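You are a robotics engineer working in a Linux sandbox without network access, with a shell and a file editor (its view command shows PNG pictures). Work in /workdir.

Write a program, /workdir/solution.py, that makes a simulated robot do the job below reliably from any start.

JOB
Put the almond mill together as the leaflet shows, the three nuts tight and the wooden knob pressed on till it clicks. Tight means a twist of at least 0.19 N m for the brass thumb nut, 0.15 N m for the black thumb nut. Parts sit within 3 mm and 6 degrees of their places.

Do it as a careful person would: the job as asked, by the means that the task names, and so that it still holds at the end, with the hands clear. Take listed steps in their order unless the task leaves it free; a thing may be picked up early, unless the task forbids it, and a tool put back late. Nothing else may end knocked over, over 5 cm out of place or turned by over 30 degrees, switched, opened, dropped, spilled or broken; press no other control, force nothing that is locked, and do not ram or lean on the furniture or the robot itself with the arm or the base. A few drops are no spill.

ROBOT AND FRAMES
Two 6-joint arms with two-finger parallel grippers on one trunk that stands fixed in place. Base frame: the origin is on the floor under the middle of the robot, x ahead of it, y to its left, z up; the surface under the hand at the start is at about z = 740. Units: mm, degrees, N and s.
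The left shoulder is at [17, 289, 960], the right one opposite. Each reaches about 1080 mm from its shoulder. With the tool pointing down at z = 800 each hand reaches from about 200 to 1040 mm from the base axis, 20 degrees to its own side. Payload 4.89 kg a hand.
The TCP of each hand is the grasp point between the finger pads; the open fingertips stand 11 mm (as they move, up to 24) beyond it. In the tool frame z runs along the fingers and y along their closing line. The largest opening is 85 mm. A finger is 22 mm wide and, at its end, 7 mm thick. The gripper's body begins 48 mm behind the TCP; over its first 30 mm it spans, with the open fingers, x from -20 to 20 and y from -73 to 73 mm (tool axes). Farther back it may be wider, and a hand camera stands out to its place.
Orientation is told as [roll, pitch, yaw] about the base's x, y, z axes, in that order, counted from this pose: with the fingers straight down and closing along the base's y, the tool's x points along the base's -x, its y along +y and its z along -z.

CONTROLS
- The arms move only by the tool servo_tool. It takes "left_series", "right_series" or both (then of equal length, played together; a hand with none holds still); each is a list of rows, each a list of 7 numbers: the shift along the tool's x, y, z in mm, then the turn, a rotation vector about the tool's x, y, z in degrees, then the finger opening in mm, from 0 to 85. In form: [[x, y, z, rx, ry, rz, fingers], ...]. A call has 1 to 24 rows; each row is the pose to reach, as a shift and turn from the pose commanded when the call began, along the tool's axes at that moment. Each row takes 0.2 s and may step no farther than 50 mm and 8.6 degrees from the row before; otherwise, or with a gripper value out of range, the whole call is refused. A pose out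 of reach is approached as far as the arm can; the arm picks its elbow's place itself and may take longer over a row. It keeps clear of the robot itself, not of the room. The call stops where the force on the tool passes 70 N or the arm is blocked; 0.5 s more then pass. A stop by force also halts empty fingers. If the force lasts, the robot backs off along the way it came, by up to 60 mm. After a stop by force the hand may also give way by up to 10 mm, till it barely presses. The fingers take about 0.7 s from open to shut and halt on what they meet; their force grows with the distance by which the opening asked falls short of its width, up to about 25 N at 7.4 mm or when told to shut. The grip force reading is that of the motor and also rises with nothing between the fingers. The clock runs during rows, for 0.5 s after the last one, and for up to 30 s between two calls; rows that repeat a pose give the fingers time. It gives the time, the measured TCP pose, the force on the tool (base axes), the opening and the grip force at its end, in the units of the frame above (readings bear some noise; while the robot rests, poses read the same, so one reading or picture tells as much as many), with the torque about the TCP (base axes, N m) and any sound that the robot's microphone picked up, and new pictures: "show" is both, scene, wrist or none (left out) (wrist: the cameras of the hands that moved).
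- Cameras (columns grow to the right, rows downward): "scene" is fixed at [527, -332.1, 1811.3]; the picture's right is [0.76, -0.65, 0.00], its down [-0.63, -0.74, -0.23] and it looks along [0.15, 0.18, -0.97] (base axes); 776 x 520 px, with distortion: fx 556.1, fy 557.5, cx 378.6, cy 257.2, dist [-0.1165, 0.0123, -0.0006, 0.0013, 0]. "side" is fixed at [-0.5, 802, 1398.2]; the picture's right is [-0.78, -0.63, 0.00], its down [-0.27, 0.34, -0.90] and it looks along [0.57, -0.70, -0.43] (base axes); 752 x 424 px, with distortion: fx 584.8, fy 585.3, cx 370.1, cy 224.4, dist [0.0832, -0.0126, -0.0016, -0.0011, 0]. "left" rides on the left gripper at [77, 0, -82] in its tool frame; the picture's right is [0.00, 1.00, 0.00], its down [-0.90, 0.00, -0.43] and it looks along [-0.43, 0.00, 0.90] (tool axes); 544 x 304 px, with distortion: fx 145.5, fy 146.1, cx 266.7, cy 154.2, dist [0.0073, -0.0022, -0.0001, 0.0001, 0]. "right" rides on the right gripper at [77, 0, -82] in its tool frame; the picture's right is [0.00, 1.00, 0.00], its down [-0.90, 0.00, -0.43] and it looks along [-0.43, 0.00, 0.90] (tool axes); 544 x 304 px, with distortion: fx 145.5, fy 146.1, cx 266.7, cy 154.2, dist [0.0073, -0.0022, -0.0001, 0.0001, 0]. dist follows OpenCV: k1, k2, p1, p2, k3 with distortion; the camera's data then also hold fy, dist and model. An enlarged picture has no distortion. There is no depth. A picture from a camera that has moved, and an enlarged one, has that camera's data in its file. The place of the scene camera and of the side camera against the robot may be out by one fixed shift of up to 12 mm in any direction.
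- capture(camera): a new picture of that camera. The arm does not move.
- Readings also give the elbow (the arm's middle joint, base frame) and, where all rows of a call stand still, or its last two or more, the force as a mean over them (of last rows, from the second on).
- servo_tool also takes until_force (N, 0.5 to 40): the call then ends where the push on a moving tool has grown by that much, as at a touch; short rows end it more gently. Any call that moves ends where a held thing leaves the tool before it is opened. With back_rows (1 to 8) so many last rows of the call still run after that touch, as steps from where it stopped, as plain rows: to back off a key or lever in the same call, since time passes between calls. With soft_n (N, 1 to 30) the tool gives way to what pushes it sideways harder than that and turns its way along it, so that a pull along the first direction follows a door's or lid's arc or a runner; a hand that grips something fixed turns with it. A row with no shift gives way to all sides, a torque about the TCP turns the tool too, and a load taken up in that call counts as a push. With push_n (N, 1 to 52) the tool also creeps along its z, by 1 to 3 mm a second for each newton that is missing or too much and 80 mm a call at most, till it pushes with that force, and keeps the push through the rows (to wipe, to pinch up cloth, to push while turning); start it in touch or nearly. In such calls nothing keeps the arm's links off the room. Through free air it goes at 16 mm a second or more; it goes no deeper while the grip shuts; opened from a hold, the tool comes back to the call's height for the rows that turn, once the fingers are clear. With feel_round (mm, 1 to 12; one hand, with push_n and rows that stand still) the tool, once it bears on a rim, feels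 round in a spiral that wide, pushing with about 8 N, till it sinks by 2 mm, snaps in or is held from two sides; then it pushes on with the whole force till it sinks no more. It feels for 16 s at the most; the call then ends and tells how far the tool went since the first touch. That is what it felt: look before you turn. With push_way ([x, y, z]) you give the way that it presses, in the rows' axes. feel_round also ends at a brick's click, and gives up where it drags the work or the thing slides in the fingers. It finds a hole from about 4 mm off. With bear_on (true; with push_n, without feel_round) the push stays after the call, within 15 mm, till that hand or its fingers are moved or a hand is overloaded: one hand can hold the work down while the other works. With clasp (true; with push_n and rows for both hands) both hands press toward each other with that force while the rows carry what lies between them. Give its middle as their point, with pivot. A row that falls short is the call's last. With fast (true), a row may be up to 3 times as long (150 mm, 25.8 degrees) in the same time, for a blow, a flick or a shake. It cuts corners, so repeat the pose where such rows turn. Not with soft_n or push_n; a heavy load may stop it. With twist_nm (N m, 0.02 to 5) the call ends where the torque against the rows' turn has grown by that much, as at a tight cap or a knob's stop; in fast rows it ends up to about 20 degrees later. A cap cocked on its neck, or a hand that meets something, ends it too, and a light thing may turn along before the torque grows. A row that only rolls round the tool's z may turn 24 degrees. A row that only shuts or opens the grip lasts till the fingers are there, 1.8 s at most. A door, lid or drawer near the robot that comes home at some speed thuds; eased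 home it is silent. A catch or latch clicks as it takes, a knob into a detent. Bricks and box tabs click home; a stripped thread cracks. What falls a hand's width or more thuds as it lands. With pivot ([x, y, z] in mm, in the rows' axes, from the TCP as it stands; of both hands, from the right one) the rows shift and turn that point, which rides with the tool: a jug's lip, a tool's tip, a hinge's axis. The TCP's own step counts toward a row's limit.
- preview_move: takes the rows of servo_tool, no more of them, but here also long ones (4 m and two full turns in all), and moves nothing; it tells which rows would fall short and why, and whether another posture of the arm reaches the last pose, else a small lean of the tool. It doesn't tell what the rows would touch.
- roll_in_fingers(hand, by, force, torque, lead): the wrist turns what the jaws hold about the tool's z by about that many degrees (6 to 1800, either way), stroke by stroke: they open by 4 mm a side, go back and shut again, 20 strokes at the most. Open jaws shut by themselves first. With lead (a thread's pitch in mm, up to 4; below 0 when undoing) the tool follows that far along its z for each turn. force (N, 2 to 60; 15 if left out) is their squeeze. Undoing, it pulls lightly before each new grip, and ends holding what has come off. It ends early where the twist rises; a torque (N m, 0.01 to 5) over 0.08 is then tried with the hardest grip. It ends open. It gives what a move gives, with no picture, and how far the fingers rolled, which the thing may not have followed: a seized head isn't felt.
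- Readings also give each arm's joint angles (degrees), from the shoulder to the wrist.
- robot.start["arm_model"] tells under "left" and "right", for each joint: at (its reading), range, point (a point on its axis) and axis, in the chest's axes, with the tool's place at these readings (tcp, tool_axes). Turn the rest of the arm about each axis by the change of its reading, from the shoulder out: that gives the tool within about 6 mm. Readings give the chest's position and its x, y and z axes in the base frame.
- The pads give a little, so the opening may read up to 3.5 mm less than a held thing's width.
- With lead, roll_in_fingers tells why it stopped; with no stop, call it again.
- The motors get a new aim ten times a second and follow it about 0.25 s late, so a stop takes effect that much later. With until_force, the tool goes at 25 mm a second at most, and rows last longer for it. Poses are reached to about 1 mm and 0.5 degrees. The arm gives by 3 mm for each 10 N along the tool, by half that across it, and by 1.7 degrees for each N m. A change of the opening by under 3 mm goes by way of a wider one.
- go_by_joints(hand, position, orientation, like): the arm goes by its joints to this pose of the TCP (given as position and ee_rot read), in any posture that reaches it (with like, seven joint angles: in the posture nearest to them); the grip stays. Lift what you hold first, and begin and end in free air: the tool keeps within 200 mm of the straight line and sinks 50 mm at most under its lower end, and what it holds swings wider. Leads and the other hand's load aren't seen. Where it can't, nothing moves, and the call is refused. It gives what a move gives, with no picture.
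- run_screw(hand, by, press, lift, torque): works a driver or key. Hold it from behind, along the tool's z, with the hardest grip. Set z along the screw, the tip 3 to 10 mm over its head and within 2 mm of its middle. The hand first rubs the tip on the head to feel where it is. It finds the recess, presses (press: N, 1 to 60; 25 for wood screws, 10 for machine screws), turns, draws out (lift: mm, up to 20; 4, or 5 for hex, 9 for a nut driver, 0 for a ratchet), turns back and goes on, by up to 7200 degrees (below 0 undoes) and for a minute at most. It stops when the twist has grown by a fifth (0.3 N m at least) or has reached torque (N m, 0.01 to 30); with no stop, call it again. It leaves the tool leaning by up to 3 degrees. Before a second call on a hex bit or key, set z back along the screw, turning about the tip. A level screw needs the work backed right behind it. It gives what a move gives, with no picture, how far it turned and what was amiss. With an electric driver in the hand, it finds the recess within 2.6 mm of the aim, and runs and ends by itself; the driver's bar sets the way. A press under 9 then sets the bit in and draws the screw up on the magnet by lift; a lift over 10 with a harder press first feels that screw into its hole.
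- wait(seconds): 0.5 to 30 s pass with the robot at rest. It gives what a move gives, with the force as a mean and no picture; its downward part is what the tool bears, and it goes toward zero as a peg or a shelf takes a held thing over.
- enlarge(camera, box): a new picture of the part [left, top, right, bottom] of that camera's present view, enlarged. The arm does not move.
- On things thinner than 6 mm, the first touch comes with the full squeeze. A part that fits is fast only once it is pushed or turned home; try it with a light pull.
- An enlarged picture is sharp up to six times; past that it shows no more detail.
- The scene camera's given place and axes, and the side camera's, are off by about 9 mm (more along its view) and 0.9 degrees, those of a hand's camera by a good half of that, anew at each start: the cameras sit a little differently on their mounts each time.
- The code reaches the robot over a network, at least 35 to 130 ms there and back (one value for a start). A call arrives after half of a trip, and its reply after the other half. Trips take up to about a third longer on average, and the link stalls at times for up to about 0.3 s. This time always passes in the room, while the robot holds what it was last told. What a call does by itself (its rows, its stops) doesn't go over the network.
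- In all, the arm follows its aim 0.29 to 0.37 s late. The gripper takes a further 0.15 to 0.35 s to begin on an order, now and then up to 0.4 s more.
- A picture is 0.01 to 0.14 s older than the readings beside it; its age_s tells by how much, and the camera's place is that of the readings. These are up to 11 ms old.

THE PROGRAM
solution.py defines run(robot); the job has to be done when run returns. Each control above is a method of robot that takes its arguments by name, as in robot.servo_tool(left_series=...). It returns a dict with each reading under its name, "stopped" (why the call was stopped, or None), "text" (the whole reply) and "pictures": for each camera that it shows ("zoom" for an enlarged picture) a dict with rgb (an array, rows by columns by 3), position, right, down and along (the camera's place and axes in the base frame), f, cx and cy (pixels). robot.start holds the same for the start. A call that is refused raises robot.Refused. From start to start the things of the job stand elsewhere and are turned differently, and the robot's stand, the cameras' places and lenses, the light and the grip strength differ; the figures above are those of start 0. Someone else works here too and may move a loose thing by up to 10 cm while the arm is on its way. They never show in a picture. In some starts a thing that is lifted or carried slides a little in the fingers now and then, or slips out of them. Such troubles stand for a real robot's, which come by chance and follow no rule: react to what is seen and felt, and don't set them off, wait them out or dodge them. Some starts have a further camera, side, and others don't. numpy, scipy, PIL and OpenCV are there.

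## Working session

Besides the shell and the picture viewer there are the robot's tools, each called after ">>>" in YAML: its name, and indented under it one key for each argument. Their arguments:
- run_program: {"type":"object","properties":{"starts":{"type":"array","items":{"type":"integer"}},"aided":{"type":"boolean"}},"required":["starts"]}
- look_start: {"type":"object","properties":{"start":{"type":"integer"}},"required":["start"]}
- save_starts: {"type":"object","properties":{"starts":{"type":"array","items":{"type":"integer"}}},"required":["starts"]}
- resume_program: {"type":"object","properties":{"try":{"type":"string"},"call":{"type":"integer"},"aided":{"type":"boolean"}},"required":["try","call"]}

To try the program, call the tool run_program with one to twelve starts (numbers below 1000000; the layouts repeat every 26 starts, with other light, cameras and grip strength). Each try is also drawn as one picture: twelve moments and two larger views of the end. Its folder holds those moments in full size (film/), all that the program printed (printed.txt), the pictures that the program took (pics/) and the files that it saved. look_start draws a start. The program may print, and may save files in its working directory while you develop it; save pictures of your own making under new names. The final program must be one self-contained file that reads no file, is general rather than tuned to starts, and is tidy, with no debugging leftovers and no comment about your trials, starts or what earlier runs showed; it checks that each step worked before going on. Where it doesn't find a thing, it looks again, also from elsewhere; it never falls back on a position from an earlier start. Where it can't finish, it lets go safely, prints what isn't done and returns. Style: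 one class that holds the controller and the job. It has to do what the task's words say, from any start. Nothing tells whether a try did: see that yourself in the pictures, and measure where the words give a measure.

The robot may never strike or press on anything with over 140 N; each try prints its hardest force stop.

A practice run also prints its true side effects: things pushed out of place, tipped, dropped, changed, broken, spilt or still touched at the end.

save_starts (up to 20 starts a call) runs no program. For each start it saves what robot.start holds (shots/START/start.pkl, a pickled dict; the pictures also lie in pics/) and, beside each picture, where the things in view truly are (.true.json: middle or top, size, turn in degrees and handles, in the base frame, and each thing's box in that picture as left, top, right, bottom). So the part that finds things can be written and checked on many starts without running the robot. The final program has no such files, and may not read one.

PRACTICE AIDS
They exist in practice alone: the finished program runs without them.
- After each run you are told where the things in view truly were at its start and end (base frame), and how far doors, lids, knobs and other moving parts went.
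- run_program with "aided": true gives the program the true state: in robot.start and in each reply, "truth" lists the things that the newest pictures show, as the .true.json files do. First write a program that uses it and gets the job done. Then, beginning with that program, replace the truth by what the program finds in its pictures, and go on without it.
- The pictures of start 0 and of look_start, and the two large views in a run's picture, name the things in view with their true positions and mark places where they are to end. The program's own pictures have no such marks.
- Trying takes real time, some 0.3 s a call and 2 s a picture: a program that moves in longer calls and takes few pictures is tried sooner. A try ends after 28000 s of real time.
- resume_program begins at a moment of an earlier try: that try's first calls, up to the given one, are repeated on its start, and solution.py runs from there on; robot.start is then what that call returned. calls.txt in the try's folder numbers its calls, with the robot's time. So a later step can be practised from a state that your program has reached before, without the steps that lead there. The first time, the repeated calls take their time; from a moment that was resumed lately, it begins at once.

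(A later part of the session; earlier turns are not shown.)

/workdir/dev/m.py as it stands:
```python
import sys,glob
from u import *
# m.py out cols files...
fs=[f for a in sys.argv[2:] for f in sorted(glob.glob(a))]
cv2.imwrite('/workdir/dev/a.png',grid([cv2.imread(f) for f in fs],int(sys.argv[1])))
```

```bash
cd /workdir/dev; export OMP_NUM_THREADS=1; (timeout 570 python3 fake.py 1 2 3 4 5 6 7 8 9 > /tmp/fa.txt 2>&1 &) ; timeout 570 python3 fake.py 10 11 12 13 14 15 17 18 19 > /tmp/fb.txt 2>&1; sleep 5; cat /tmp/fa.txt /tmp/fb.txt | grep -v "^The mill\|^survey \['mill body'\] \[\]"
```

```text
== 1
survey ['mill body'] [(array([728., 329.]), array([24., 14., 46.]))]
calls 314 clock 419
51s cran:r0 draw:l0 draw:l0 bush:r0 spin:l0 cone:r45 ring:r45 hopp:r0 brid:l0 nut:r0 nut:r0 bush:l0 coll:r0 cran:r0 nut:l0 cran:r67 knob:r15 [1, 2, 2, 1, 1, 2, 2, 2, 1, 2, 2, 1, 1, 1]
== 2
calls 324 clock 422
54s nut:l0 draw:l0 draw:l0 bush:r0 spin:r0 cone:r45 ring:r45 hopp:r15 brid:r0 nut:r0 nut:r15 nut:r0 bush:l15 coll:r0 cran:r0 nut:r0 cran:l67 knob:r0 [3, 4, 1, 4, 3, 3, 13, 8, 4, 5, 1, 3, 1, 1]
== 3
Trouble with the black nut: no way to take the black thumb nut
  at 322 fit_black_nut/fetch
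calls 322 clock 412
70s draw:l0 draw:l0 bush:l0 spin:l0 cone:l0 cone:l45 ring:l45 hopp:r0 brid:r0 nut:r0 nut:r0 bush:l0 coll:r0 cran:l0 nut:r0 nut:r0 nut:r0 nut:r0 nut:r0 nut:r0 [2, 2, 0, 1, 0, 2, 1, 0, 1, 2, 1, 2, 0]
== 4
calls 299 clock 388
55s draw:r0 draw:r0 bush:r0 spin:l0 cone:l45 ring:l45 hopp:l0 brid:r0 nut:r0 nut:r0 bush:l0 coll:r0 cran:r0 nut:l0 cran:r67 knob:r0 [6, 1, 2, 4, 2, 3, 6, 2, 4, 0, 1, 2, 2, 2]
== 5
calls 305 clock 397
46s draw:l0 draw:l15 bush:r0 spin:l15 cone:r45 ring:r45 hopp:r0 brid:r0 nut:r0 nut:r0 bush:l30 coll:r15 cran:r0 nut:r0 cran:l67 knob:r0 [1, 1, 2, 2, 0, 2, 0, 0, 0, 1, 1, 0, 1, 0]
== 6
calls 310 clock 409
45s draw:l0 draw:l0 bush:l0 spin:l0 cone:l45 ring:l45 hopp:r0 brid:l0 nut:r0 nut:r15 nut:r0 bush:l0 coll:r0 cran:r0 nut:l0 cran:r67 knob:r0 [2, 1, 4, 2, 2, 3, 3, 3, 1, 2, 1, 1, 0, 0]
== 7
Trouble with the crank: no way to take the mill crank
  at 237 fit_crank/lower_onto/bring/fetch
calls 237 clock 316
66s draw:l0 draw:l0 bush:r0 spin:l0 cone:l45 ring:l45 hopp:r0 brid:r0 nut:r0 nut:r0 bush:r60 bush:r30 coll:r0 [1, 2, 2, 2, 1, 3, 3, 1, 2, 1, 3]
== 10
calls 322 clock 429
52s nut:l0 draw:l0 draw:l0 bush:l0 spin:l0 cone:l45 ring:l45 hopp:r0 brid:l0 nut:l0 nut:r15 nut:l0 bush:l0 coll:r0 cran:r0 nut:l0 cran:r67 knob:l0 [1, 4, 2, 2, 1, 1, 1, 3, 2, 3, 2, 1, 1, 1]
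== 11
calls 343 clock 445
54s hopp:l0 draw:l0 draw:l0 bush:l60 spin:l15 cone:l45 ring:l45 hopp:r0 brid:r0 nut:r15 nut:r0 nut:r30 nut:r0 bush:l15 coll:r0 cran:r0 nut:l15 nut:r0 cran:l67 knob:r0 [3, 3, 1, 2, 2, 2, 5, 2, 3, 2, 1, 1, 0, 1]
== 12
calls 297 clock 388
51s draw:l0 draw:l0 bush:l0 spin:l0 cone:l45 ring:l45 hopp:r0 brid:r0 nut:r0 nut:r0 bush:l0 coll:r0 cran:r0 nut:l0 cran:r67 knob:r0 [1, 2, 1, 1, 0, 2, 1, 2, 3, 0, 1, 2, 1, 3]
== 13
survey ['mill body'] [(array([840., 319.]), array([21., 14., 46.])), (array([777., 319.]), array([22., 14., 46.]))]
Trouble with the cone: no clear way for the left arm
  at 80 cone/stack/lower_onto/bring/fetch/take/travel
calls 80 clock 111
40s draw:r0 draw:r0 bush:r0 spin:l0 [2, 0, 2]
== 14
Trouble with the lower bush: no way to take the bronze bush
  at 49 <lambda>/stack/lower_onto/bring/fetch
calls 49 clock 71
41s draw:r0 draw:r0 [3]
== 15
Trouble with the bridge: no way to take the mill bridge
  at 135 <lambda>/stack/lower_onto/bring/fetch
calls 135 clock 186
39s draw:r0 draw:r0 bush:r0 spin:l15 cone:r45 ring:r45 hopp:r0 [3, 6, 1, 4, 2, 5]
== 17
survey ['mill body', 'brass thumb nut'] []
  left on mill brass thumb nut [0. 0. 0. 0. 0. 0.] 0.0 0
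  left on mill brass thumb nut [0. 0. 0. 0. 0. 0.] 0.0 0
Traceback (most recent call last):
  File "<string>", line 2071, in run
  File "<string>", line 1979, in run
  File "<string>", line 1926, in <lambda>
  File "<string>", line 1580, in stack
  File "<string>", line 1323, in left_on_mill
  File "<string>", line 1195, in missing
ValueError: True is not in list

calls 200 clock 254
48s draw:l0 draw:l0 bush:l0 spin:l0 cone:r45 ring:r45 hopp:r0 brid:r0 nut:r0 nut:r0 [5, 6, 3, 3, 1, 4, 3, 2]
== 18
calls 310 clock 408
51s draw:r0 draw:r0 bush:l0 spin:l0 cone:r45 ring:r45 hopp:r15 brid:r0 nut:l0 nut:r30 nut:r0 bush:l0 coll:l0 cran:r15 nut:l0 cran:r67 knob:l0 [6, 1, 3, 1, 1, 4, 2, 3, 3, 2, 1, 3, 2, 1]
== 19
calls 295 clock 375
49s draw:r0 draw:r0 bush:l0 spin:l0 cone:l45 ring:l45 hopp:r30 brid:r0 nut:r0 nut:r0 bush:l0 coll:l0 cran:l0 nut:l0 cran:r67 knob:r15 [2, 3, 2, 1, 3, 2, 1, 2, 3, 2, 2, 1, 0, 1]
```

>>> run_program:
  starts: [0,1,4,12]
  aided: true

```text
start 0: the program ran to its end; ended at 293 s after 161 calls; force stops 0; side effects: none; picture: runs/017_start0/film.png
truly, at the start (base frame, mm): mill body middle [743.0, -94.0, 821.0], turned -24.0 degrees; flour drawer middle [464.0, -58.0, 760.0], turned 51.0 degrees; bronze bush middle [797.0, 253.0, 748.0], turned 73.0 degrees; mill spindle middle [729.0, 118.0, 816.0], turned -83.0 degrees; grinding cone middle [613.0, 177.0, 751.0], turned -108.0 degrees; grinding ring middle [577.0, 51.0, 755.0], turned 11.0 degrees; mill hopper middle [715.0, -263.0, 766.0], turned 157.0 degrees; mill bridge middle [871.0, -442.0, 744.0], turned -18.0 degrees; bronze bush middle [863.0, 212.0, 748.0], turned 158.0 degrees; red collar middle [616.0, -473.0, 746.0], turned -64.0 degrees; mill crank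 middle [591.0, -291.0, 752.0], turned -138.0 degrees; brass thumb nut middle [663.0, -571.0, 747.0], turned 122.0 degrees; brass thumb nut middle [572.0, -65.0, 747.0], turned 179.0 degrees; black thumb nut middle [540.0, -379.0, 749.0], turned -25.0 degrees; wooden knob middle [677.0, -424.0, 759.0], turned 151.0 degrees; parts block middle [723.0, 167.0, 750.0], turned -83.0 degrees
truly, at the end (base frame, mm): mill body middle [743.0, -94.0, 821.0], turned -24.0 degrees; flour drawer middle [723.0, -142.0, 768.0], turned -24.0 degrees; bronze bush middle [797.0, 253.0, 748.0], turned 73.0 degrees; mill spindle middle [729.0, 118.0, 816.0], turned -83.0 degrees; grinding cone middle [613.0, 177.0, 751.0], turned -108.0 degrees; grinding ring middle [577.0, 51.0, 755.0], turned 11.0 degrees; mill hopper middle [455.0, -251.0, 766.0], turned 156.0 degrees; mill bridge middle [871.0, -442.0, 744.0], turned -18.0 degrees; bronze bush middle [863.0, 212.0, 748.0], turned 158.0 degrees; red collar middle [616.0, -473.0, 746.0], turned -64.0 degrees; mill crank middle [591.0, -291.0, 752.0], turned -138.0 degrees; brass thumb nut middle [663.0, -571.0, 747.0], turned 122.0 degrees; brass thumb nut middle [572.0, -65.0, 747.0], turned 179.0 degrees; black thumb nut middle [540.0, -379.0, 749.0], turned -25.0 degrees; wooden knob middle [677.0, -424.0, 759.0], turned 151.0 degrees
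survey ['mill body'] []
Trouble with the drawer: the flour drawer is not where it was
  at 48 fit_drawer/slide_drawer_in/fetch/take/find_loose
survey [] []
Trouble with the drawer: the fingers did not get hold of the flour drawer
  at 93 fit_drawer/shut_drawer/close_on
survey ['flour drawer'] []
  left on mill flour drawer [-36.62   0.14   0.06  -0.24   0.77  -0.03] 0.56 262
Trouble with the drawer: the fingers did not get hold of the flour drawer
  at 115 fit_drawer/shut_drawer/close_on
survey ['flour drawer'] []
  left on mill flour drawer [-35.44   0.62   0.15  -0.44  -0.1   -0.44] 0.6 255
Trouble with the drawer: the fingers did not get hold of the flour drawer
  at 137 fit_drawer/shut_drawer/close_on
survey ['flour drawer'] []
  left on mill flour drawer [-36.12   1.34  -0.07   0.63   0.48   0.32] 0.58 260
Trouble with the drawer: the fingers did not get hold of the flour drawer
  at 159 fit_drawer/shut_drawer/close_on
Not done: the drawer, the lower bush, the spindle, the cone, the ring, the hopper, the bridge, the first brass nut, the second brass nut, the upper bush, the red collar, the crank, the black nut, turning the crank, the knob, turning the crank back
calls 161 clock 293

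start 1: the program ran to its end; ended at 315 s after 157 calls; force stops 0; side effects: none; picture: runs/017_start1/film.png
truly, at the start (base frame, mm): mill body middle [655.0, -170.0, 821.0], turned -90.0 degrees; flour drawer middle [511.0, -51.0, 760.0], turned 120.0 degrees; bronze bush middle [690.0, 179.0, 748.0], turned -34.0 degrees; mill spindle middle [669.0, 1.0, 816.0], turned -115.0 degrees; grinding cone middle [787.0, 73.0, 751.0], turned -175.0 degrees; grinding ring middle [412.0, 72.0, 755.0], turned -133.0 degrees; mill hopper middle [659.0, -320.0, 766.0], turned -76.0 degrees; mill bridge middle [474.0, -350.0, 744.0], turned 49.0 degrees; bronze bush middle [769.0, -194.0, 748.0], turned 82.0 degrees; red collar middle [590.0, -557.0, 746.0], turned -4.0 degrees; mill crank middle [532.0, -201.0, 752.0], turned 38.0 degrees; brass thumb nut middle [739.0, -386.0, 747.0], turned 20.0 degrees; brass thumb nut middle [651.0, -505.0, 747.0], turned 97.0 degrees; black thumb nut middle [561.0, 87.0, 749.0], turned 130.0 degrees; wooden knob middle [753.0, -540.0, 759.0], turned 87.0 degrees; parts block middle [690.0, 46.0, 750.0], turned -115.0 degrees
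truly, at the end (base frame, mm): mill body middle [655.0, -170.0, 821.0], turned -90.0 degrees; flour drawer middle [506.0, -24.0, 760.0], turned -90.0 degrees; bronze bush middle [690.0, 179.0, 748.0], turned -34.0 degrees; mill spindle middle [669.0, 1.0, 816.0], turned -115.0 degrees; grinding cone middle [787.0, 73.0, 751.0], turned -175.0 degrees; grinding ring middle [412.0, 72.0, 755.0], turned -133.0 degrees; mill hopper middle [659.0, -320.0, 766.0], turned -76.0 degrees; mill bridge middle [474.0, -350.0, 744.0], turned 49.0 degrees; bronze bush middle [769.0, -194.0, 748.0], turned 82.0 degrees; red collar middle [590.0, -557.0, 746.0], turned -4.0 degrees; mill crank middle [381.0, -151.0, 752.0], turned 60.0 degrees; brass thumb nut middle [739.0, -386.0, 747.0], turned 20.0 degrees; brass thumb nut middle [651.0, -505.0, 747.0], turned 97.0 degrees; black thumb nut middle [561.0, 87.0, 749.0], turned 130.0 degrees; wooden knob middle [753.0, -540.0, 759.0], turned 87.0 degrees; slide valve middle [545.0, 464.0, 754.0], turned -90.0 degrees
survey ['mill body'] [(array([728., 329.]), array([24., 14., 46.]))]
Trouble with the drawer: the flour drawer is not where it was
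  at 49 fit_drawer/slide_drawer_in/fetch/take/find_loose
survey [] []
Trouble with the drawer: the mill is not where it was
  at 71 fit_drawer/slide_drawer_in/hold_over/find_mill
survey [] []
Trouble with the drawer: the mill is not where it was
  at 97 fit_drawer/slide_drawer_in/hold_over/find_mill
survey [] []
Trouble with the drawer: the mill is not where it was
  at 123 fit_drawer/slide_drawer_in/hold_over/find_mill
survey [] []
Trouble with the drawer: the mill is not where it was
  at 149 fit_drawer/slide_drawer_in/hold_over/find_mill
Not done: the drawer, the lower bush, the spindle, the cone, the ring, the hopper, the bridge, the first brass nut, the second brass nut, the upper bush, the red collar, the crank, the black nut, turning the crank, the knob, turning the crank back
calls 157 clock 315

start 4: the program ran to its end; ended at 296 s after 158 calls; force stops 0; side effects: none; picture: runs/017_start4/film.png
truly, at the start (base frame, mm): mill body middle [676.0, -135.0, 821.0], turned -44.0 degrees; flour drawer middle [405.0, -19.0, 760.0], turned 133.0 degrees; bronze bush middle [584.0, 123.0, 748.0], turned -138.0 degrees; mill spindle middle [702.0, 44.0, 816.0], turned -109.0 degrees; grinding cone middle [652.0, 288.0, 751.0], turned -104.0 degrees; grinding ring middle [559.0, 218.0, 755.0], turned 7.0 degrees; mill hopper middle [470.0, -196.0, 766.0], turned 71.0 degrees; mill bridge middle [917.0, -321.0, 744.0], turned -10.0 degrees; bronze bush middle [503.0, -61.0, 748.0], turned 172.0 degrees; red collar middle [701.0, -285.0, 746.0], turned 141.0 degrees; mill crank middle [475.0, -386.0, 752.0], turned -71.0 degrees; brass thumb nut middle [577.0, -322.0, 747.0], turned 115.0 degrees; brass thumb nut middle [633.0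, -454.0, 747.0], turned 132.0 degrees; black thumb nut middle [425.0, 80.0, 749.0], turned -64.0 degrees; wooden knob middle [732.0, -383.0, 759.0], turned 178.0 degrees; parts block middle [718.0, 91.0, 750.0], turned -109.0 degrees
truly, at the end (base frame, mm): mill body middle [676.0, -135.0, 821.0], turned -44.0 degrees; flour drawer middle [640.0, -173.0, 768.0], turned -43.0 degrees; bronze bush middle [584.0, 123.0, 748.0], turned -138.0 degrees; mill spindle middle [702.0, 44.0, 816.0], turned -109.0 degrees; grinding cone middle [652.0, 288.0, 751.0], turned -104.0 degrees; grinding ring middle [559.0, 218.0, 755.0], turned 7.0 degrees; mill hopper middle [470.0, -196.0, 766.0], turned 71.0 degrees; mill bridge middle [917.0, -321.0, 744.0], turned -10.0 degrees; bronze bush middle [503.0, -61.0, 748.0], turned 172.0 degrees; red collar middle [701.0, -285.0, 746.0], turned 141.0 degrees; mill crank middle [475.0, -386.0, 752.0], turned -71.0 degrees; brass thumb nut middle [577.0, -322.0, 747.0], turned 115.0 degrees; brass thumb nut middle [633.0, -454.0, 747.0], turned 132.0 degrees; black thumb nut middle [425.0, 80.0, 749.0], turned -64.0 degrees; wooden knob middle [732.0, -383.0, 759.0], turned 178.0 degrees
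survey ['mill body'] []
Trouble with the drawer: the fingers did not get hold of the flour drawer
  at 67 fit_drawer/shut_drawer/close_on
survey ['flour drawer'] []
  left on mill flour drawer [-34.55  -0.23   0.13  -0.16   0.11   0.73] 0.67 260
Trouble with the drawer: the fingers did not get hold of the flour drawer
  at 90 fit_drawer/shut_drawer/close_on
survey ['flour drawer'] []
  left on mill flour drawer [-34.68  -0.39   0.03  -0.12   0.08   0.44] 0.67 257
Trouble with the drawer: the fingers did not get hold of the flour drawer
  at 112 fit_drawer/shut_drawer/close_on
survey ['flour drawer'] []
  left on mill flour drawer [-34.88  -0.84   0.26  -0.32  -0.56   0.56] 0.67 257
Trouble with the drawer: the fingers did not get hold of the flour drawer
  at 134 fit_drawer/shut_drawer/close_on
survey ['flour drawer'] []
  left on mill flour drawer [-35.53  -0.42   0.39  -0.33  -0.18   0.96] 0.68 260
Trouble with the drawer: the fingers did not get hold of the flour drawer
  at 156 fit_drawer/shut_drawer/close_on
Not done: the drawer, the lower bush, the spindle, the cone, the ring, the hopper, the bridge, the first brass nut, the second brass nut, the upper bush, the red collar, the crank, the black nut, turning the crank, the knob, turning the crank back
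calls 158 clock 296

start 12: the program ran to its end; ended at 315 s after 188 calls; force stops 0; side effects: none; picture: runs/017_start12/film.png
truly, at the start (base frame, mm): mill body middle [773.0, -59.0, 821.0], turned -76.0 degrees; flour drawer middle [514.0, 39.0, 760.0], turned 63.0 degrees; bronze bush middle [699.0, 257.0, 748.0], turned -170.0 degrees; mill spindle middle [771.0, 109.0, 816.0], turned -99.0 degrees; grinding cone middle [660.0, 95.0, 751.0], turned 163.0 degrees; grinding ring middle [524.0, 241.0, 755.0], turned 107.0 degrees; mill hopper middle [815.0, -227.0, 766.0], turned 134.0 degrees; mill bridge middle [708.0, -252.0, 744.0], turned -95.0 degrees; bronze bush middle [610.0, 235.0, 748.0], turned -97.0 degrees; red collar middle [599.0, -340.0, 746.0], turned -48.0 degrees; mill crank middle [587.0, -201.0, 752.0], turned 88.0 degrees; brass thumb nut middle [492.0, -432.0, 747.0], turned -158.0 degrees; brass thumb nut middle [653.0, -405.0, 747.0], turned -114.0 degrees; black thumb nut middle [590.0, -64.0, 749.0], turned -90.0 degrees; wooden knob middle [862.0, -347.0, 759.0], turned 33.0 degrees; parts block middle [779.0, 158.0, 750.0], turned -99.0 degrees
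truly, at the end (base frame, mm): mill body middle [773.0, -59.0, 821.0], turned -76.0 degrees; flour drawer middle [722.0, -70.0, 768.0], turned -78.0 degrees; bronze bush middle [699.0, 257.0, 748.0], turned -170.0 degrees; mill spindle middle [771.0, 109.0, 816.0], turned -99.0 degrees; grinding cone middle [660.0, 95.0, 751.0], turned 163.0 degrees; grinding ring middle [524.0, 241.0, 755.0], turned 107.0 degrees; mill hopper middle [815.0, -227.0, 766.0], turned 134.0 degrees; mill bridge middle [708.0, -252.0, 744.0], turned -95.0 degrees; bronze bush middle [610.0, 235.0, 748.0], turned -97.0 degrees; red collar middle [599.0, -340.0, 746.0], turned -48.0 degrees; mill crank middle [587.0, -201.0, 752.0], turned 88.0 degrees; brass thumb nut middle [492.0, -432.0, 747.0], turned -158.0 degrees; brass thumb nut middle [653.0, -405.0, 747.0], turned -114.0 degrees; black thumb nut middle [590.0, -64.0, 749.0], turned -90.0 degrees; wooden knob middle [862.0, -347.0, 759.0], turned 33.0 degrees
survey ['mill body'] []
Trouble with the drawer: the fingers did not get hold of the flour drawer
  at 96 fit_drawer/shut_drawer/close_on
survey ['flour drawer'] []
  left on mill flour drawer [-35.06   0.65   0.03  -0.2   -0.15   0.8 ] 0.7 259
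Trouble with the drawer: the fingers did not get hold of the flour drawer
  at 119 fit_drawer/shut_drawer/close_on
survey ['flour drawer'] []
  left on mill flour drawer [-34.8   -0.14   0.23  -0.84   0.16  -0.01] 0.59 259
Trouble with the drawer: the fingers did not get hold of the flour drawer
  at 142 fit_drawer/shut_drawer/close_on
survey ['flour drawer'] []
  left on mill flour drawer [-35.18   1.11   0.08   0.09  -0.15  -0.06] 0.66 259
Trouble with the drawer: the fingers did not get hold of the flour drawer
  at 164 fit_drawer/shut_drawer/close_on
survey ['flour drawer'] []
  left on mill flour drawer [-35.49   2.27   0.3    0.24  -0.18  -1.29] 0.64 262
Trouble with the drawer: the fingers did not get hold of the flour drawer
  at 186 fit_drawer/shut_drawer/close_on
Not done: the drawer, the lower bush, the spindle, the cone, the ring, the hopper, the bridge, the first brass nut, the second brass nut, the upper bush, the red collar, the crank, the black nut, turning the crank, the knob, turning the crank back
calls 188 clock 315
```

```bash
cd /workdir/dev; grep -v "^  fit .*calibrate" ../runs/017_start4/log.txt | sed -n '38,110p' | cut -c1-250; cat /tmp/fa.txt | tail -12
```

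```text
34 t88 fit_drawer/slide_drawer_in/fetch/take/travel   R [408.6, -6.2, 829.5] [-0.1, 0.2, 43.0] F[0.1, 0.7, -0.4] T[-0.01, -0.01, 0.0] w68.0  
35 t88 fit_drawer/slide_drawer_in/fetch/take/find_loose/look enlarge    
  fit 35.1 find_loose/fit_on_level sup 0.84 n 437 [ 0.    0.18 -0.02 -0.  ] -> [425.76   0.64 739.98] -137.4
  fit 35.2 find_loose/fit_on_level sup 0.72 n 400 [ 0.53 -1.14 -0.02  1.13] -> [363.75 -55.98 739.98] 42.4
36 t89 fit_drawer/slide_drawer_in/fetch/take/close_on   R [416.1, -9.1, 804.9] [0.0, 0.0, 43.0] F[1.2, 1.2, -0.5] T[0.0, -0.01, 0.0] w68.0  
37 t92 fit_drawer/slide_drawer_in/fetch/take/close_on/touch  {'until_force': 8} R [415.9, -9.4, 769.4] [0.0, 0.0, 42.4] F[-0.2, 0.4, -0.2] T[-0.02, 0.01, 0.0] w68.0  
38 t94 fit_drawer/slide_drawer_in/fetch/take/close_on/set_fingers   R [415.8, -9.4, 769.4] [0.0, 0.0, 42.4] F[-0.3, 0.6, 0.4] T[-0.01, -0.04, -0.02] w56.1  
39 t95 fit_drawer/slide_drawer_in/fetch/take   R [415.8, -10.0, 804.1] [0.0, 0.0, 42.4] F[-0.4, 0.3, -1.1] T[0.02, 0.01, 0.02] w56.1  
40 t95 fit_drawer/slide_drawer_in/fetch/take/check_hold/look enlarge    
  fit 40.1 check_hold/fit_near sup 0.78 n 396 [ 0.33  0.02  0.13  0.42 -0.01] -> [425.82  -0.83 774.44] -137.6
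  fit 40.2 check_hold/fit_near sup 0.76 n 396 [ 0.26  0.01 -0.49  0.65  0.02] -> [425.78  -0.87 774.31] -137.6
  hold flour drawer [0.33 0.02 0.13 0.   0.42 0.01] 0.78 [ 0.26  0.01  0.2  -0.    0.65 -0.02] 0.76 T[-0.39 -0.09  0.32] yaw 1 tilt 0
41 t100 fit_drawer/slide_drawer_in/hold_over/travel   R [560.0, -186.6, 834.9] [-0.2, -0.1, -103.3] F[-0.4, 0.0, -1.0] T[0.01, -0.03, 0.03] w56.1  
42 t102 fit_drawer/slide_drawer_in/hold_over/travel   R [590.7, -223.3, 835.6] [-0.3, -0.5, -134.1] F[-0.1, -0.4, -0.1] T[-0.01, 0.0, -0.01] w56.1  
43 t102 fit_drawer/slide_drawer_in/hold_over/find_mill/look enlarge    
  fit 43.1 hold_over/find_mill sup 0.92 n 316 [-0.01  0.16  0.02] -> [ 675.75 -135.29  739.93] -44.0
44 t102 fit_drawer/slide_drawer_in/hold_over/check_hold/look enlarge    
  fit 44.1 check_hold/fit_near sup 0.64 n 394 [ 0.91 -0.01  0.09 -0.33 -0.01] -> [ 581.47 -232.61  806.05] 45.9
  fit 44.2 check_hold/fit_near sup 0.76 n 396 [ 0.43 -0.07 -0.68  0.19  0.19] -> [ 580.57 -233.45  805.81] 46.1
  hold flour drawer [ 0.91 -0.01  0.09  0.   -0.33  0.01] 0.64 [ 0.43 -0.11  0.71  0.   -1.81 -0.19] 0.76 T[ 0.23  0.64 -3.06] yaw 0 tilt 3
45 t104 fit_drawer/slide_drawer_in/hold_over/tare wait {'seconds': 0.5}   
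46 t104 fit_drawer/slide_drawer_in   R [589.9, -223.9, 822.8] [0.1, -0.1, -134.1] F[0.2, 0.6, -0.7] T[0.0, 0.03, 0.01] w56.1  
47 t107 fit_drawer/slide_drawer_in/advance/touch  {'until_force': 6} R [590.1, -224.0, 778.8] [0.0, 0.1, -134.1] F[-1.1, -1.4, 1.9] T[0.11, -0.04, 0.04] w56.1  
48 t108 fit_drawer/slide_drawer_in/feel_past/aim   R [592.0, -222.8, 777.7] [0.3, -0.2, -134.0] F[-0.7, -1.0, 1.9] T[0.07, -0.03, 0.03] w56.1  
49 t109 fit_drawer/slide_drawer_in/feel_past/aim   R [593.1, -219.9, 777.3] [0.3, -0.2, -134.0] F[-0.5, -1.4, 1.9] T[0.02, -0.03, -0.06] w56.1  
50 t110 fit_drawer/slide_drawer_in/feel_past/aim   R [592.3, -221.7, 777.4] [0.3, -0.3, -134.0] F[-0.7, 0.1, -0.4] T[0.04, -0.02, 0.01] w56.1  
51 t111 fit_drawer/slide_drawer_in/feel_past/aim   R [593.2, -220.0, 777.2] [0.3, -0.3, -134.0] F[-0.2, 0.4, 0.3] T[0.02, -0.02, -0.03] w56.1  
52 t112 fit_drawer/slide_drawer_in/feel_past/aim   R [592.0, -221.7, 778.3] [0.3, -0.4, -134.0] F[0.3, 0.4, -0.8] T[0.02, -0.01, 0.01] w56.1  
53 t114 fit_drawer/slide_drawer_in/feel_past/probe   R [596.7, -216.9, 778.0] [0.3, -0.4, -134.0] F[-0.6, 1.0, -0.5] T[-0.02, 0.01, 0.04] w56.1  
54 t115 fit_drawer/slide_drawer_in/feel_past/probe   R [598.6, -216.0, 777.5] [0.3, -0.4, -134.0] F[0.3, 0.2, -0.5] T[-0.02, 0.02, -0.03] w56.1  
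55 t118 fit_drawer/slide_drawer_in/advance/touch  {'until_force': 6} R [629.0, -184.6, 777.5] [0.3, -0.4, -134.0] F[-0.2, -1.2, 0.4] T[0.01, 0.01, 0.01] w56.1  
56 t119 fit_drawer/slide_drawer_in/probe   R [629.1, -184.5, 777.3] [0.1, -0.3, -134.0] F[-0.9, 0.0, 3.7] T[0.13, 0.09, 0.01] w56.1  
57 t121 fit_drawer/slide_drawer_in/let_go/set_fingers   R [629.1, -184.5, 777.4] [0.1, -0.3, -134.0] F[-0.5, -0.1, 0.3] T[0.02, -0.04, 0.0] w62.4  
58 t122 fit_drawer/slide_drawer_in/let_go   R [627.8, -184.5, 830.5] [0.1, -0.2, -134.0] F[-0.3, -0.5, -0.6] T[0.02, 0.0, 0.01] w62.4  
59 t127 fit_drawer/shut_drawer/travel   R [607.5, -206.4, 829.0] [-0.2, 0.2, 22.7] F[0.0, -0.2, 0.3] T[-0.03, -0.02, 0.01] w26.5  
60 t128 fit_drawer/shut_drawer/travel   R [604.0, -208.7, 829.2] [-0.1, -0.2, 45.7] F[-0.4, 0.1, -0.5] T[0.03, -0.04, -0.01] w26.5  
61 t128 fit_drawer/shut_drawer/find_drawer/find_mill/look enlarge    
  fit 61.1 find_drawer/find_mill sup 0.81 n 297 [0.08 0.03 0.01] -> [ 675.84 -135.26  739.93] -44.0
62 t128 fit_drawer/shut_drawer/find_drawer/look enlarge    
  fit 62.1 shut_drawer/find_drawer sup 0.62 n 109 [-0.41 -0.23  0.01  0.01 -0.02  0.03] -> [ 620.27 -193.1   745.93] 46.0
  drawer [-34.91  -0.23   0.01   0.01  -0.02   0.03] 0.6238532110091743
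63 t130 fit_drawer/shut_drawer/close_on   R [604.6, -209.7, 802.5] [0.1, -0.1, 46.2] F[-0.2, 0.2, 0.3] T[0.0, 0.02, -0.01] w26.5  
64 t131 fit_drawer/shut_drawer/close_on/touch  {'until_force': 8} R [605.4, -208.7, 783.8] [0.1, -0.1, 46.2] F[0.1, 0.1, 0.0] T[0.0, 0.04, 0.03] w26.5  
65 t133 fit_drawer/shut_drawer/close_on/set_fingers   R [605.4, -208.7, 783.8] [-0.2, 0.3, 46.1] F[0.2, 0.4, -0.1] T[-0.01, 0.03, -0.03] w17.5  
66 t134 fit_drawer/shut_drawer/close_on/set_fingers   R [605.4, -208.7, 783.8] [-0.2, 0.3, 46.1] F[-0.2, 0.0, 0.0] T[0.04, -0.02, 0.02] w26.5  
67 t135 fit_drawer/shut_drawer/close_on   R [604.4, -209.0, 828.7] [0.1, -0.2, 46.2] F[-0.1, 0.1, -0.9] T[-0.01, 0.01, -0.01] w26.5  
  at 67 fit_drawer/shut_drawer/close_on
68 t136 withdraw/back_out/touch  {'until_force': 10} L [269.2, 290.4, 1061.5] [0.3, -0.1, 0.0] F[-0.1, 0.0, -0.5] T[-0.02, -0.03, 0.02] w85.3  
69 t137 withdraw/back_out/touch  {'until_force': 10} R [604.5, -209.0, 828.6] [0.1, -0.1, 46.1] F[-0.1, -0.1, -0.1] T[0.0, -0.01, -0.02] w26.5  
70 t140 withdraw/park/travel   R [268.8, -290.4, 1058.0] [0.4, -0.2, -0.1] F[-0.7, -0.6, 0.2] T[-0.01, -0.02, 0.0] w26.5  
71 t140 survey/chart_bench enlarge    
72 t140 survey/chart_bench enlarge    
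73 t140 survey/chart_bench enlarge    
74 t140 survey/chart_bench enlarge    
75 t140 survey/chart_bench enlarge    
76 t140 survey/chart_bench enlarge    
77 t140 survey/chart_bench enlarge    
78 t140 survey/chart_bench enlarge    
79 t140 survey/chart_bench enlarge    
survey ['flour drawer'] []
80 t165 fit_drawer/left_on_mill/look_over/travel   R [624.1, -189.8, 859.4] [0.2, -19.5, 45.9] F[0.2, 0.2, -0.3] T[-0.01, 0.05, 0.01] w40.5  
81 t165 fit_drawer/left_on_mill/look_over/find_mill/look enlarge    
  fit 81.1 look_over/find_mill sup 0.75 n 617 [0.14 0.08 0.  ] -> [ 675.98 -135.18  739.93] -44.0
82 t165 fit_drawer/left_on_mill/look enlarge    
  fit 82.1 fit_drawer/left_on_mill sup 0.34 n 116 [-0.05  0.04 -0.02  0.12 -0.22  0.  ] -> [ 646.73 -164.62  745.91] 46.0
  fit 82.2 fit_drawer/left_on_mill sup 0.28 n 196 [-0.   -0.05 -0.1   0.73  0.13 -0.7 ] -> [ 634.23 -176.93  745.83] 45.3
  fit 82.3 fit_drawer/left_on_mill sup 0.31 n 221 [-0.02  0.   -0.05  0.04 -0.06  0.46] -> [ 626.92 -182.9   745.88] 46.4
  fit 82.4 fit_drawer/left_on_mill sup 0.67 n 260 [ 0.1  -0.2   0.13 -0.16  0.11  0.72] -> [ 620.52 -192.84  746.06] 46.7
  fit 82.5 fit_drawer/left_on_mill sup 0.67 n 260 [ 0.06 -0.15  0.11 -0.13  0.11  0.74] -> [ 620.53 -192.84  746.04] 46.7
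  left on mill flour drawer [-34.55  -0.23   0.13  -0.16   0.11   0.73] 0.67 260
83 t167 fit_drawer/shut_drawer/travel   R [605.8, -208.8, 828.7] [-0.5, -0.1, 46.7] F[-0.3, -0.3, -0.2] T[-0.01, 0.02, 0.02] w26.5  
84 t167 fit_drawer/shut_drawer/find_drawer/find_mill/look enlarge    
  fit 84.1 find_drawer/find_mill sup 0.87 n 297 [ 0.05 -0.01  0.01] -> [ 676.03 -135.18  739.93] -44.0
calls 237 clock 316
66s draw:l0 draw:l0 bush:r0 spin:l0 cone:l45 ring:l45 hopp:r0 brid:r0 nut:r0 nut:r0 bush:r60 bush:r30 coll:r0 [1, 2, 2, 2, 1, 3, 3, 1, 2, 1, 3]
== 8
survey ['mill body'] []
The mill is put together.
calls 306 clock 391
51s cone:l0 draw:l0 draw:l0 bush:l0 spin:l0 cone:l45 ring:l45 hopp:r0 brid:r0 nut:r0 nut:l0 bush:l0 coll:r15 cran:r0 nut:l0 cran:r67 knob:l0 [1, 5, 0, 4, 3, 6, 8, 2, 2, 1, 7, 2, 1, 1]
== 9
survey ['mill body'] []
The mill is put together.
calls 303 clock 386
55s draw:l0 draw:l0 bush:l0 spin:l0 cone:r45 ring:r45 hopp:r0 brid:r0 nut:r0 nut:r30 nut:r0 bush:l0 coll:l0 cran:l0 nut:l0 cran:r67 knob:l0 [3, 1, 5, 2, 1, 2, 2, 1, 1, 6, 2, 1, 1, 1]
```

```bash
cd /workdir/dev; grep "^  fit" ../runs/017_start1/log.txt | grep -v calibrate | cut -c1-170 | head -24; grep "^  fit" ../runs/017_start0/log.txt | grep -v calibrate | cut -c1-170 | head -22; ls ../runs/017_start1/fit | tr '\n' ' '
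```

```text
  fit 13.1 find_body/fit_on_level sup 0.82 n 893 [-0.11 -0.36  0.02 -0.07] -> [ 657.4  -172.88  740.02] -89.6
  fit 13.2 find_body/fit_on_level sup 0.74 n 877 [-0.06 -0.24  0.02  0.27] -> [ 656.95 -172.76  740.02] 90.7
  fit 35.1 find_loose/fit_on_level sup 0.88 n 208 [ 0.25  0.38  0.01 -0.22] -> [ 502.26 -223.28  740.01] 37.8
  fit 35.2 find_loose/fit_on_level sup 0.75 n 207 [ 0.43  0.15  0.   -0.23] -> [ 562.52 -176.47  740.  ] -142.2
  fit 40.1 check_hold/fit_near sup 0.94 n 162 [-0.3  -0.01 -0.06 -0.36 -0.08] -> [ 503.09 -223.11  774.23] 37.7
  fit 40.2 check_hold/fit_near sup 0.95 n 162 [ 0.13 -0.   -0.28  0.01 -0.1 ] -> [ 502.6  -223.48  775.19] 37.7
  fit 42.1 check_hold/fit_near sup 0.80 n 157 [-0.4  -0.02 -0.02  0.11 -0.09] -> [ 359.9  -183.55  785.47] 60.1
  fit 42.2 check_hold/fit_near sup 0.80 n 157 [-0.3  -0.02 -0.24  0.28 -0.09] -> [ 359.81 -183.7   785.71] 60.1
  fit 49.1 find_loose/fit_on_level sup 0.15 n 424 [-0.02 -0.07 -0.    0.04] -> [519.23 -19.68 740.  ] -152.3
  fit 49.2 find_loose/fit_on_level sup 0.23 n 436 [-0.22  0.07  0.01 -0.07] -> [469.1  -46.34 740.01] 33.3
  fit 63.1 find_loose/fit_on_level sup 0.79 n 444 [-0.05  0.59  0.01  0.35] -> [568.31  21.19 740.41] -146.4
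  fit 63.2 find_loose/fit_on_level sup 0.50 n 440 [-0.28  0.53 -0.   -0.64] -> [503.01 -22.19 740.4 ] 33.5
  fit 68.1 check_hold/fit_near sup 0.64 n 295 [ 0.29 -0.01 -0.01 -0.55 -0.05] -> [569.02  20.6  775.39] -146.3
  fit 68.2 check_hold/fit_near sup 0.63 n 305 [ 0.15 -0.02 -0.41 -0.93 -0.03] -> [568.14  20.02 774.32] -146.2
  fit 71.1 hold_over/find_mill sup 0.00 n 0 [0. 0. 0.] -> [ 655.16 -169.74  740.4 ] -90.1
  fit 71.2 hold_over/find_mill sup 0.00 n 0 [0. 0. 0.] -> [ 655.16 -169.74  740.4 ] -94.1
  fit 74.1 check_hold/fit_near sup 0.70 n 295 [ 0.08  0.01  0.01 -0.2   0.04] -> [476.   -24.98 787.03] -0.1
  fit 74.2 check_hold/fit_near sup 0.73 n 297 [ 0.09  0.02  0.06 -0.4   0.07] -> [476.78 -24.97 786.23] -0.1
  fit 90.1 find_loose/fit_on_level sup 0.81 n 445 [ 0.24  0.14 -0.01  0.08] -> [477.39 -25.25 740.39] -0.4
  fit 90.2 find_loose/fit_on_level sup 0.55 n 442 [ 0.07 -0.31 -0.   -0.23] -> [553.32 -25.7  740.4 ] 179.8
  fit 95.1 check_hold/fit_near sup 0.70 n 293 [ 0.21  0.03 -0.01 -0.78  0.1 ] -> [477.71 -25.24 774.92] -0.4
  fit 95.2 check_hold/fit_near sup 0.68 n 295 [-0.27  0.01 -0.12 -1.04  0.06] -> [478.35 -25.26 774.27] -0.4
  fit 97.1 hold_over/find_mill sup 0.00 n 0 [0. 0. 0.] -> [ 655.16 -169.74  740.4 ] -90.1
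  fit 97.2 hold_over/find_mill sup 0.00 n 0 [0. 0. 0.] -> [ 655.16 -169.74  740.4 ] -94.1
  fit 13.1 find_body/fit_on_level sup 0.77 n 902 [ 0.33 -0.4   0.01 -0.3 ] -> [739.59 -97.37 740.01] -24.5
  fit 13.2 find_body/fit_on_level sup 0.69 n 908 [-0.15 -0.42  0.01 -0.3 ] -> [739.61 -97.38 740.01] 155.5
  fit 35.1 find_loose/fit_on_level sup 0.87 n 229 [-0.19  0.12  0.06 -0.  ] -> [ 715.64 -263.48  740.06] -0.0
  fit 35.2 find_loose/fit_on_level sup 0.19 n 317 [ 0.08  0.13 -0.   -0.01] -> [ 706.72 -260.34  793.  ] 180.0
  fit 40.1 check_hold/fit_near sup 0.68 n 228 [-0.29 -0.04  0.01 -0.21 -0.  ] -> [ 716.45 -264.23  774.65] 0.5
  fit 40.2 check_hold/fit_near sup 0.69 n 229 [-0.29 -0.04  0.72 -0.25 -0.  ] -> [ 716.49 -264.23  774.64] 0.5
  fit 42.1 check_hold/fit_near sup 0.68 n 226 [ 0.02 -0.04  0.02 -0.06 -0.  ] -> [ 455.18 -249.1   785.13] -0.1
  fit 42.2 check_hold/fit_near sup 0.70 n 221 [-0.63 -0.05  0.65 -0.05  0.  ] -> [ 455.12 -249.1   785.19] -0.1
  fit 48.1 find_loose/fit_on_level sup 0.12 n 442 [-0.22 -0.04  0.    0.3 ] -> [499.42 -87.44 740.  ] 139.7
  fit 48.2 find_loose/fit_on_level sup 0.16 n 433 [-0.03  0.34 -0.    0.17] -> [441.57 -28.27 740.  ] -40.4
  fit 62.1 find_loose/fit_on_level sup 0.77 n 443 [0.71 0.01 0.01 0.48] -> [438.75 -25.93 740.35] 139.6
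  fit 62.2 find_loose/fit_on_level sup 0.71 n 407 [ 0.33 -0.09 -0.    0.19] -> [374.56  28.61 740.34] -40.3
  fit 67.1 check_hold/fit_near sup 0.72 n 401 [-0.07 -0.01 -0.06  0.26 -0.02] -> [437.83 -26.11 775.24] 139.6
  fit 67.2 check_hold/fit_near sup 0.57 n 392 [-0.02  0.   -0.15  1.15 -0.04] -> [440.2  -28.11 775.29] 139.6
  fit 69.1 hold_over/find_mill sup 0.64 n 319 [ 0.02  0.08 -0.  ] -> [743.41 -94.31 740.34] -23.9
  fit 70.1 check_hold/fit_near sup 0.71 n 401 [ 0.17 -0.04 -0.1   0.72  0.11] -> [ 688.48 -219.78  805.76] 66.4
  fit 70.2 check_hold/fit_near sup 0.65 n 401 [-0.53 -0.02 -0.22  1.05  0.02] -> [ 688.56 -219.62  805.82] 66.3
  fit 87.1 find_drawer/find_mill sup 0.52 n 316 [ 0.02  0.04 -0.  ] -> [743.43 -94.27 740.34] -23.9
  fit 87.2 find_drawer/find_mill sup 0.87 n 316 [ 0.14 -0.2   0.18] -> [745.15 -92.9  740.34] -23.7
  fit 88.1 shut_drawer/find_drawer sup 0.55 n 103 [-0.03 -0.27  0.    0.03  0.06  0.19] -> [ 712.95 -167.04  746.35] 66.5
  fit 106.1 look_over/find_mill sup 0.67 n 599 [-0.07 -0.09  0.  ] -> [745.07 -92.99 740.34] -23.7
  fit 107.1 fit_drawer/left_on_mill sup 0.40 n 117 [-0.1   0.03 -0.08  0.32 -0.41 -0.03] -> [ 726.57 -130.94  746.26] 66.3
013_1.jpg 013_2.jpg 022_1.jpg 022_10.jpg 022_11.jpg 022_12.jpg 022_13.jpg 022_14.jpg 022_15.jpg 022_16.jpg 022_2.jpg 022_3.jpg 022_4.jpg 022_5.jpg 022_6.jpg 022_7.jpg 022_8.jpg 022_9.jpg 032_1.jpg 032_10.jpg 032_11.jpg 032_12.jpg 032_13.jpg 032_14.jpg 032_15.jpg 032_16.jpg 032_2.jpg 032_3.jpg 032_4.jpg 032_5.jpg 032_6.jpg 032_7.jpg 032_8.jpg 032_9.jpg 035_1.jpg 035_2.jpg 040_1.jpg 040_2.jpg 042_1.jpg 042_2.jpg 049_1.jpg 049_2.jpg 063_1.jpg 063_2.jpg 068_1.jpg 068_2.jpg 071_1.jpg 071_2.jpg 074_1.jpg 074_2.jpg 090_1.jpg 090_2.jpg 095_1.jpg 095_2.jpg 097_1.jpg 097_2.jpg 100_1.jpg 100_2.jpg 116_1.jpg 116_2.jpg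 121_1.jpg 121_2.jpg 123_1.jpg 123_2.jpg 126_1.jpg 126_2.jpg 142_1.jpg 142_2.jpg 147_1.jpg 147_2.jpg 149_1.jpg 149_2.jpg 152_1.jpg 152_2.jpg 
```

```bash
cd /workdir/dev; sed -n '/^68 t/,/^90 t/p' ../runs/017_start0/log.txt | cut -c1-230; grep -h "caught\|hold flour" ../runs/017_start12/log.txt | cut -c1-200; python3 m.py 3 ../runs/017_start4/fit/035_1.jpg ../runs/017_start4/fit/062_1.jpg ../runs/017_start4/fit/082_4.jpg ../runs/017_start1/fit/071_1.jpg ../runs/017_start1/fit/063_1.jpg ../runs/017_start1/fit/049_1.jpg
```

```text
68 t146 fit_drawer/slide_drawer_in/hold_over/travel   R [693.9, -207.3, 834.1] [0.2, -0.4, -113.7] F[0.9, 0.2, -0.7] T[-0.01, -0.03, 0.01] w56.2  
69 t146 fit_drawer/slide_drawer_in/hold_over/find_mill/look enlarge    
  fit 69.1 hold_over/find_mill sup 0.64 n 319 [ 0.02  0.08 -0.  ] -> [743.41 -94.31 740.34] -23.9
70 t146 fit_drawer/slide_drawer_in/hold_over/check_hold/look enlarge    
  fit 70.1 check_hold/fit_near sup 0.71 n 401 [ 0.17 -0.04 -0.1   0.72  0.11] -> [ 688.48 -219.78  805.76] 66.4
  fit 70.2 check_hold/fit_near sup 0.65 n 401 [-0.53 -0.02 -0.22  1.05  0.02] -> [ 688.56 -219.62  805.82] 66.3
  hold flour drawer [ 0.17 -0.06 -0.1  -0.    0.72 -0.11] 0.71 [ 0.17 -0.03 -0.24 -0.    1.05 -0.02] 0.65 T[ 0.1   1.23 -1.84] yaw -0 tilt 1
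71 t147 fit_drawer/slide_drawer_in/hold_over/tare wait {'seconds': 0.5}   
72 t148 fit_drawer/slide_drawer_in   R [693.8, -205.3, 821.9] [-0.4, -0.8, -114.1] F[-0.7, 0.7, -0.4] T[-0.01, -0.01, 0.02] w56.2  
73 t150 fit_drawer/slide_drawer_in/advance/touch  {'until_force': 6} R [694.3, -205.0, 777.8] [-0.4, -0.7, -114.1] F[-0.4, 0.2, 0.1] T[-0.02, 0.02, 0.0] w56.2  
74 t151 fit_drawer/slide_drawer_in/feel_past/aim   R [695.2, -204.1, 777.4] [-0.1, -0.6, -114.0] F[-0.9, -1.0, 2.3] T[0.16, 0.05, 0.07] w56.2  
75 t152 fit_drawer/slide_drawer_in/feel_past/aim   R [696.8, -201.4, 777.3] [0.2, -1.0, -114.0] F[-0.3, -1.3, 2.4] T[0.15, -0.04, 0.02] w56.2  
76 t153 fit_drawer/slide_drawer_in/feel_past/aim   R [694.9, -203.2, 775.5] [0.2, -0.9, -114.1] F[1.1, 2.3, 1.7] T[0.21, 0.0, -0.03] w56.2  
77 t154 fit_drawer/slide_drawer_in/feel_past/aim   R [696.3, -201.9, 776.0] [0.3, -1.3, -114.0] F[0.9, 0.0, -0.6] T[-0.03, 0.0, 0.0] w56.2  
78 t155 fit_drawer/slide_drawer_in/feel_past/aim   R [694.8, -203.6, 777.0] [0.3, -1.2, -114.0] F[-0.3, -0.5, -1.3] T[0.02, 0.02, 0.03] w56.2  
79 t156 fit_drawer/slide_drawer_in/feel_past/probe   R [697.3, -197.1, 776.7] [0.3, -1.2, -114.0] F[-0.4, -0.2, -0.5] T[-0.01, 0.01, 0.01] w56.2  
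80 t158 fit_drawer/slide_drawer_in/feel_past/probe   R [698.2, -195.1, 776.7] [0.3, -1.2, -114.0] F[-0.4, 0.7, -0.9] T[0.01, 0.01, -0.03] w56.2  
81 t160 fit_drawer/slide_drawer_in/advance/touch  {'until_force': 6} R [715.7, -155.7, 777.0] [0.3, -1.2, -114.0] F[1.3, -0.8, -1.2] T[0.0, -0.01, -0.02] w56.2  
82 t161 fit_drawer/slide_drawer_in/probe   R [715.6, -155.8, 776.4] [0.1, -1.2, -114.0] F[0.0, -0.1, 3.1] T[0.05, 0.06, 0.01] w56.2  
83 t162 fit_drawer/slide_drawer_in/let_go/set_fingers   R [715.6, -155.9, 775.0] [0.1, -1.2, -114.0] F[0.0, -0.4, -0.1] T[-0.02, 0.0, -0.07] w62.3  
84 t163 fit_drawer/slide_drawer_in/let_go   R [716.1, -156.5, 830.1] [0.1, -1.2, -114.0] F[0.4, -0.7, -0.4] T[0.02, -0.01, 0.0] w62.3  
85 t168 fit_drawer/shut_drawer/travel   R [705.9, -177.1, 869.8] [-0.3, 0.1, 34.8] F[0.0, 0.5, 0.6] T[-0.03, -0.02, 0.01] w26.5  
86 t170 fit_drawer/shut_drawer/travel   R [701.3, -189.2, 830.1] [0.0, -0.4, 66.3] F[0.3, -0.9, 0.5] T[0.02, -0.05, -0.04] w26.5  
87 t170 fit_drawer/shut_drawer/find_drawer/find_mill/look enlarge    
  fit 87.1 find_drawer/find_mill sup 0.52 n 316 [ 0.02  0.04 -0.  ] -> [743.43 -94.27 740.34] -23.9
  fit 87.2 find_drawer/find_mill sup 0.87 n 316 [ 0.14 -0.2   0.18] -> [745.15 -92.9  740.34] -23.7
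88 t170 fit_drawer/shut_drawer/find_drawer/look enlarge    
  fit 88.1 shut_drawer/find_drawer sup 0.55 n 103 [-0.03 -0.27  0.    0.03  0.06  0.19] -> [ 712.95 -167.04  746.35] 66.5
  drawer [-35.53  -0.27   0.     0.03   0.06   0.19] 0.5533980582524272
89 t171 fit_drawer/shut_drawer/close_on   R [704.6, -186.9, 803.3] [0.2, 0.2, 66.3] F[-0.7, 0.9, 0.3] T[-0.01, -0.05, 0.01] w26.5  
90 t173 fit_drawer/shut_drawer/close_on/touch  {'until_force': 8} R [704.0, -187.9, 783.3] [0.2, 0.2, 66.8] F[0.2, -0.3, 0.5] T[-0.01, 0.01, 0.03] w26.5  
  hold flour drawer [-0.37 -0.    0.08  0.   -0.01 -0.01] 0.51 [-1.22  0.01  1.15 -0.   -2.12  0.02] 0.57 T[-0.61 -0.35 -0.09] yaw -2 tilt 0
  hold flour drawer [-0.36  0.    0.07 -0.   -0.01  0.01] 0.61 [-0.67  0.01  0.22  0.    0.64  0.05] 0.62 T[-0.13  0.73 -0.55] yaw -2 tilt 0
  caught flour drawer 51 83.3 [0. 0. 0. 0. 0. 0.] 82.8 [-9.8  0.7  0.8] T[-79.65 -18.5   -0.2 ] yaw -2 tilt 0
  hold flour drawer [-0.25  0.01  0.1  -0.    0.17  0.02] 0.57 [ 1.92  0.02 -1.6   0.    1.17  0.08] 0.63 T[0.75 0.25 0.02] yaw -1 tilt 0
  caught flour drawer 60 83.3 [-0.23  0.94  0.26  0.    0.    0.  ] 82.9 [-8.4 -1.3  1.8] T[-79.65 -18.5    0.8 ] yaw -2 tilt 0
  hold flour drawer [-0.1  -0.    0.07  0.    0.25  0.01] 0.61 [ 3.89  0.03 -2.3  -0.   -1.88  0.04] 0.58 T[ 1.11  0.38 -0.26] yaw -1 tilt 0
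  caught flour drawer 68 83.3 [-0.32  1.31  1.18  0.    0.    0.  ] 84.2 [-7.3 -1.4  1.7] T[-81.54 -18.99   1.8 ] yaw -1 tilt 0
  hold flour drawer [-0.06  0.03 -0.02  0.    0.05  0.06] 0.66 [-0.31 -0.01  0.45  0.   -1.46 -0.01] 0.61 T[0.59 0.55 0.18] yaw -1 tilt 0
  caught flour drawer 73 83.3 [-0.38  1.53  2.15  0.    0.    0.  ] 84.0 [-7.8 -1.   0.8] T[-80.42 -18.47   2.8 ] yaw 0 tilt 0
  hold flour drawer [-0.21  0.05  0.    0.    0.36  0.09] 0.69 [ 2.88  0.03 -1.86 -0.   -0.94  0.05] 0.66 T[ 0.62 -0.33  0.26] yaw -0 tilt 0
```

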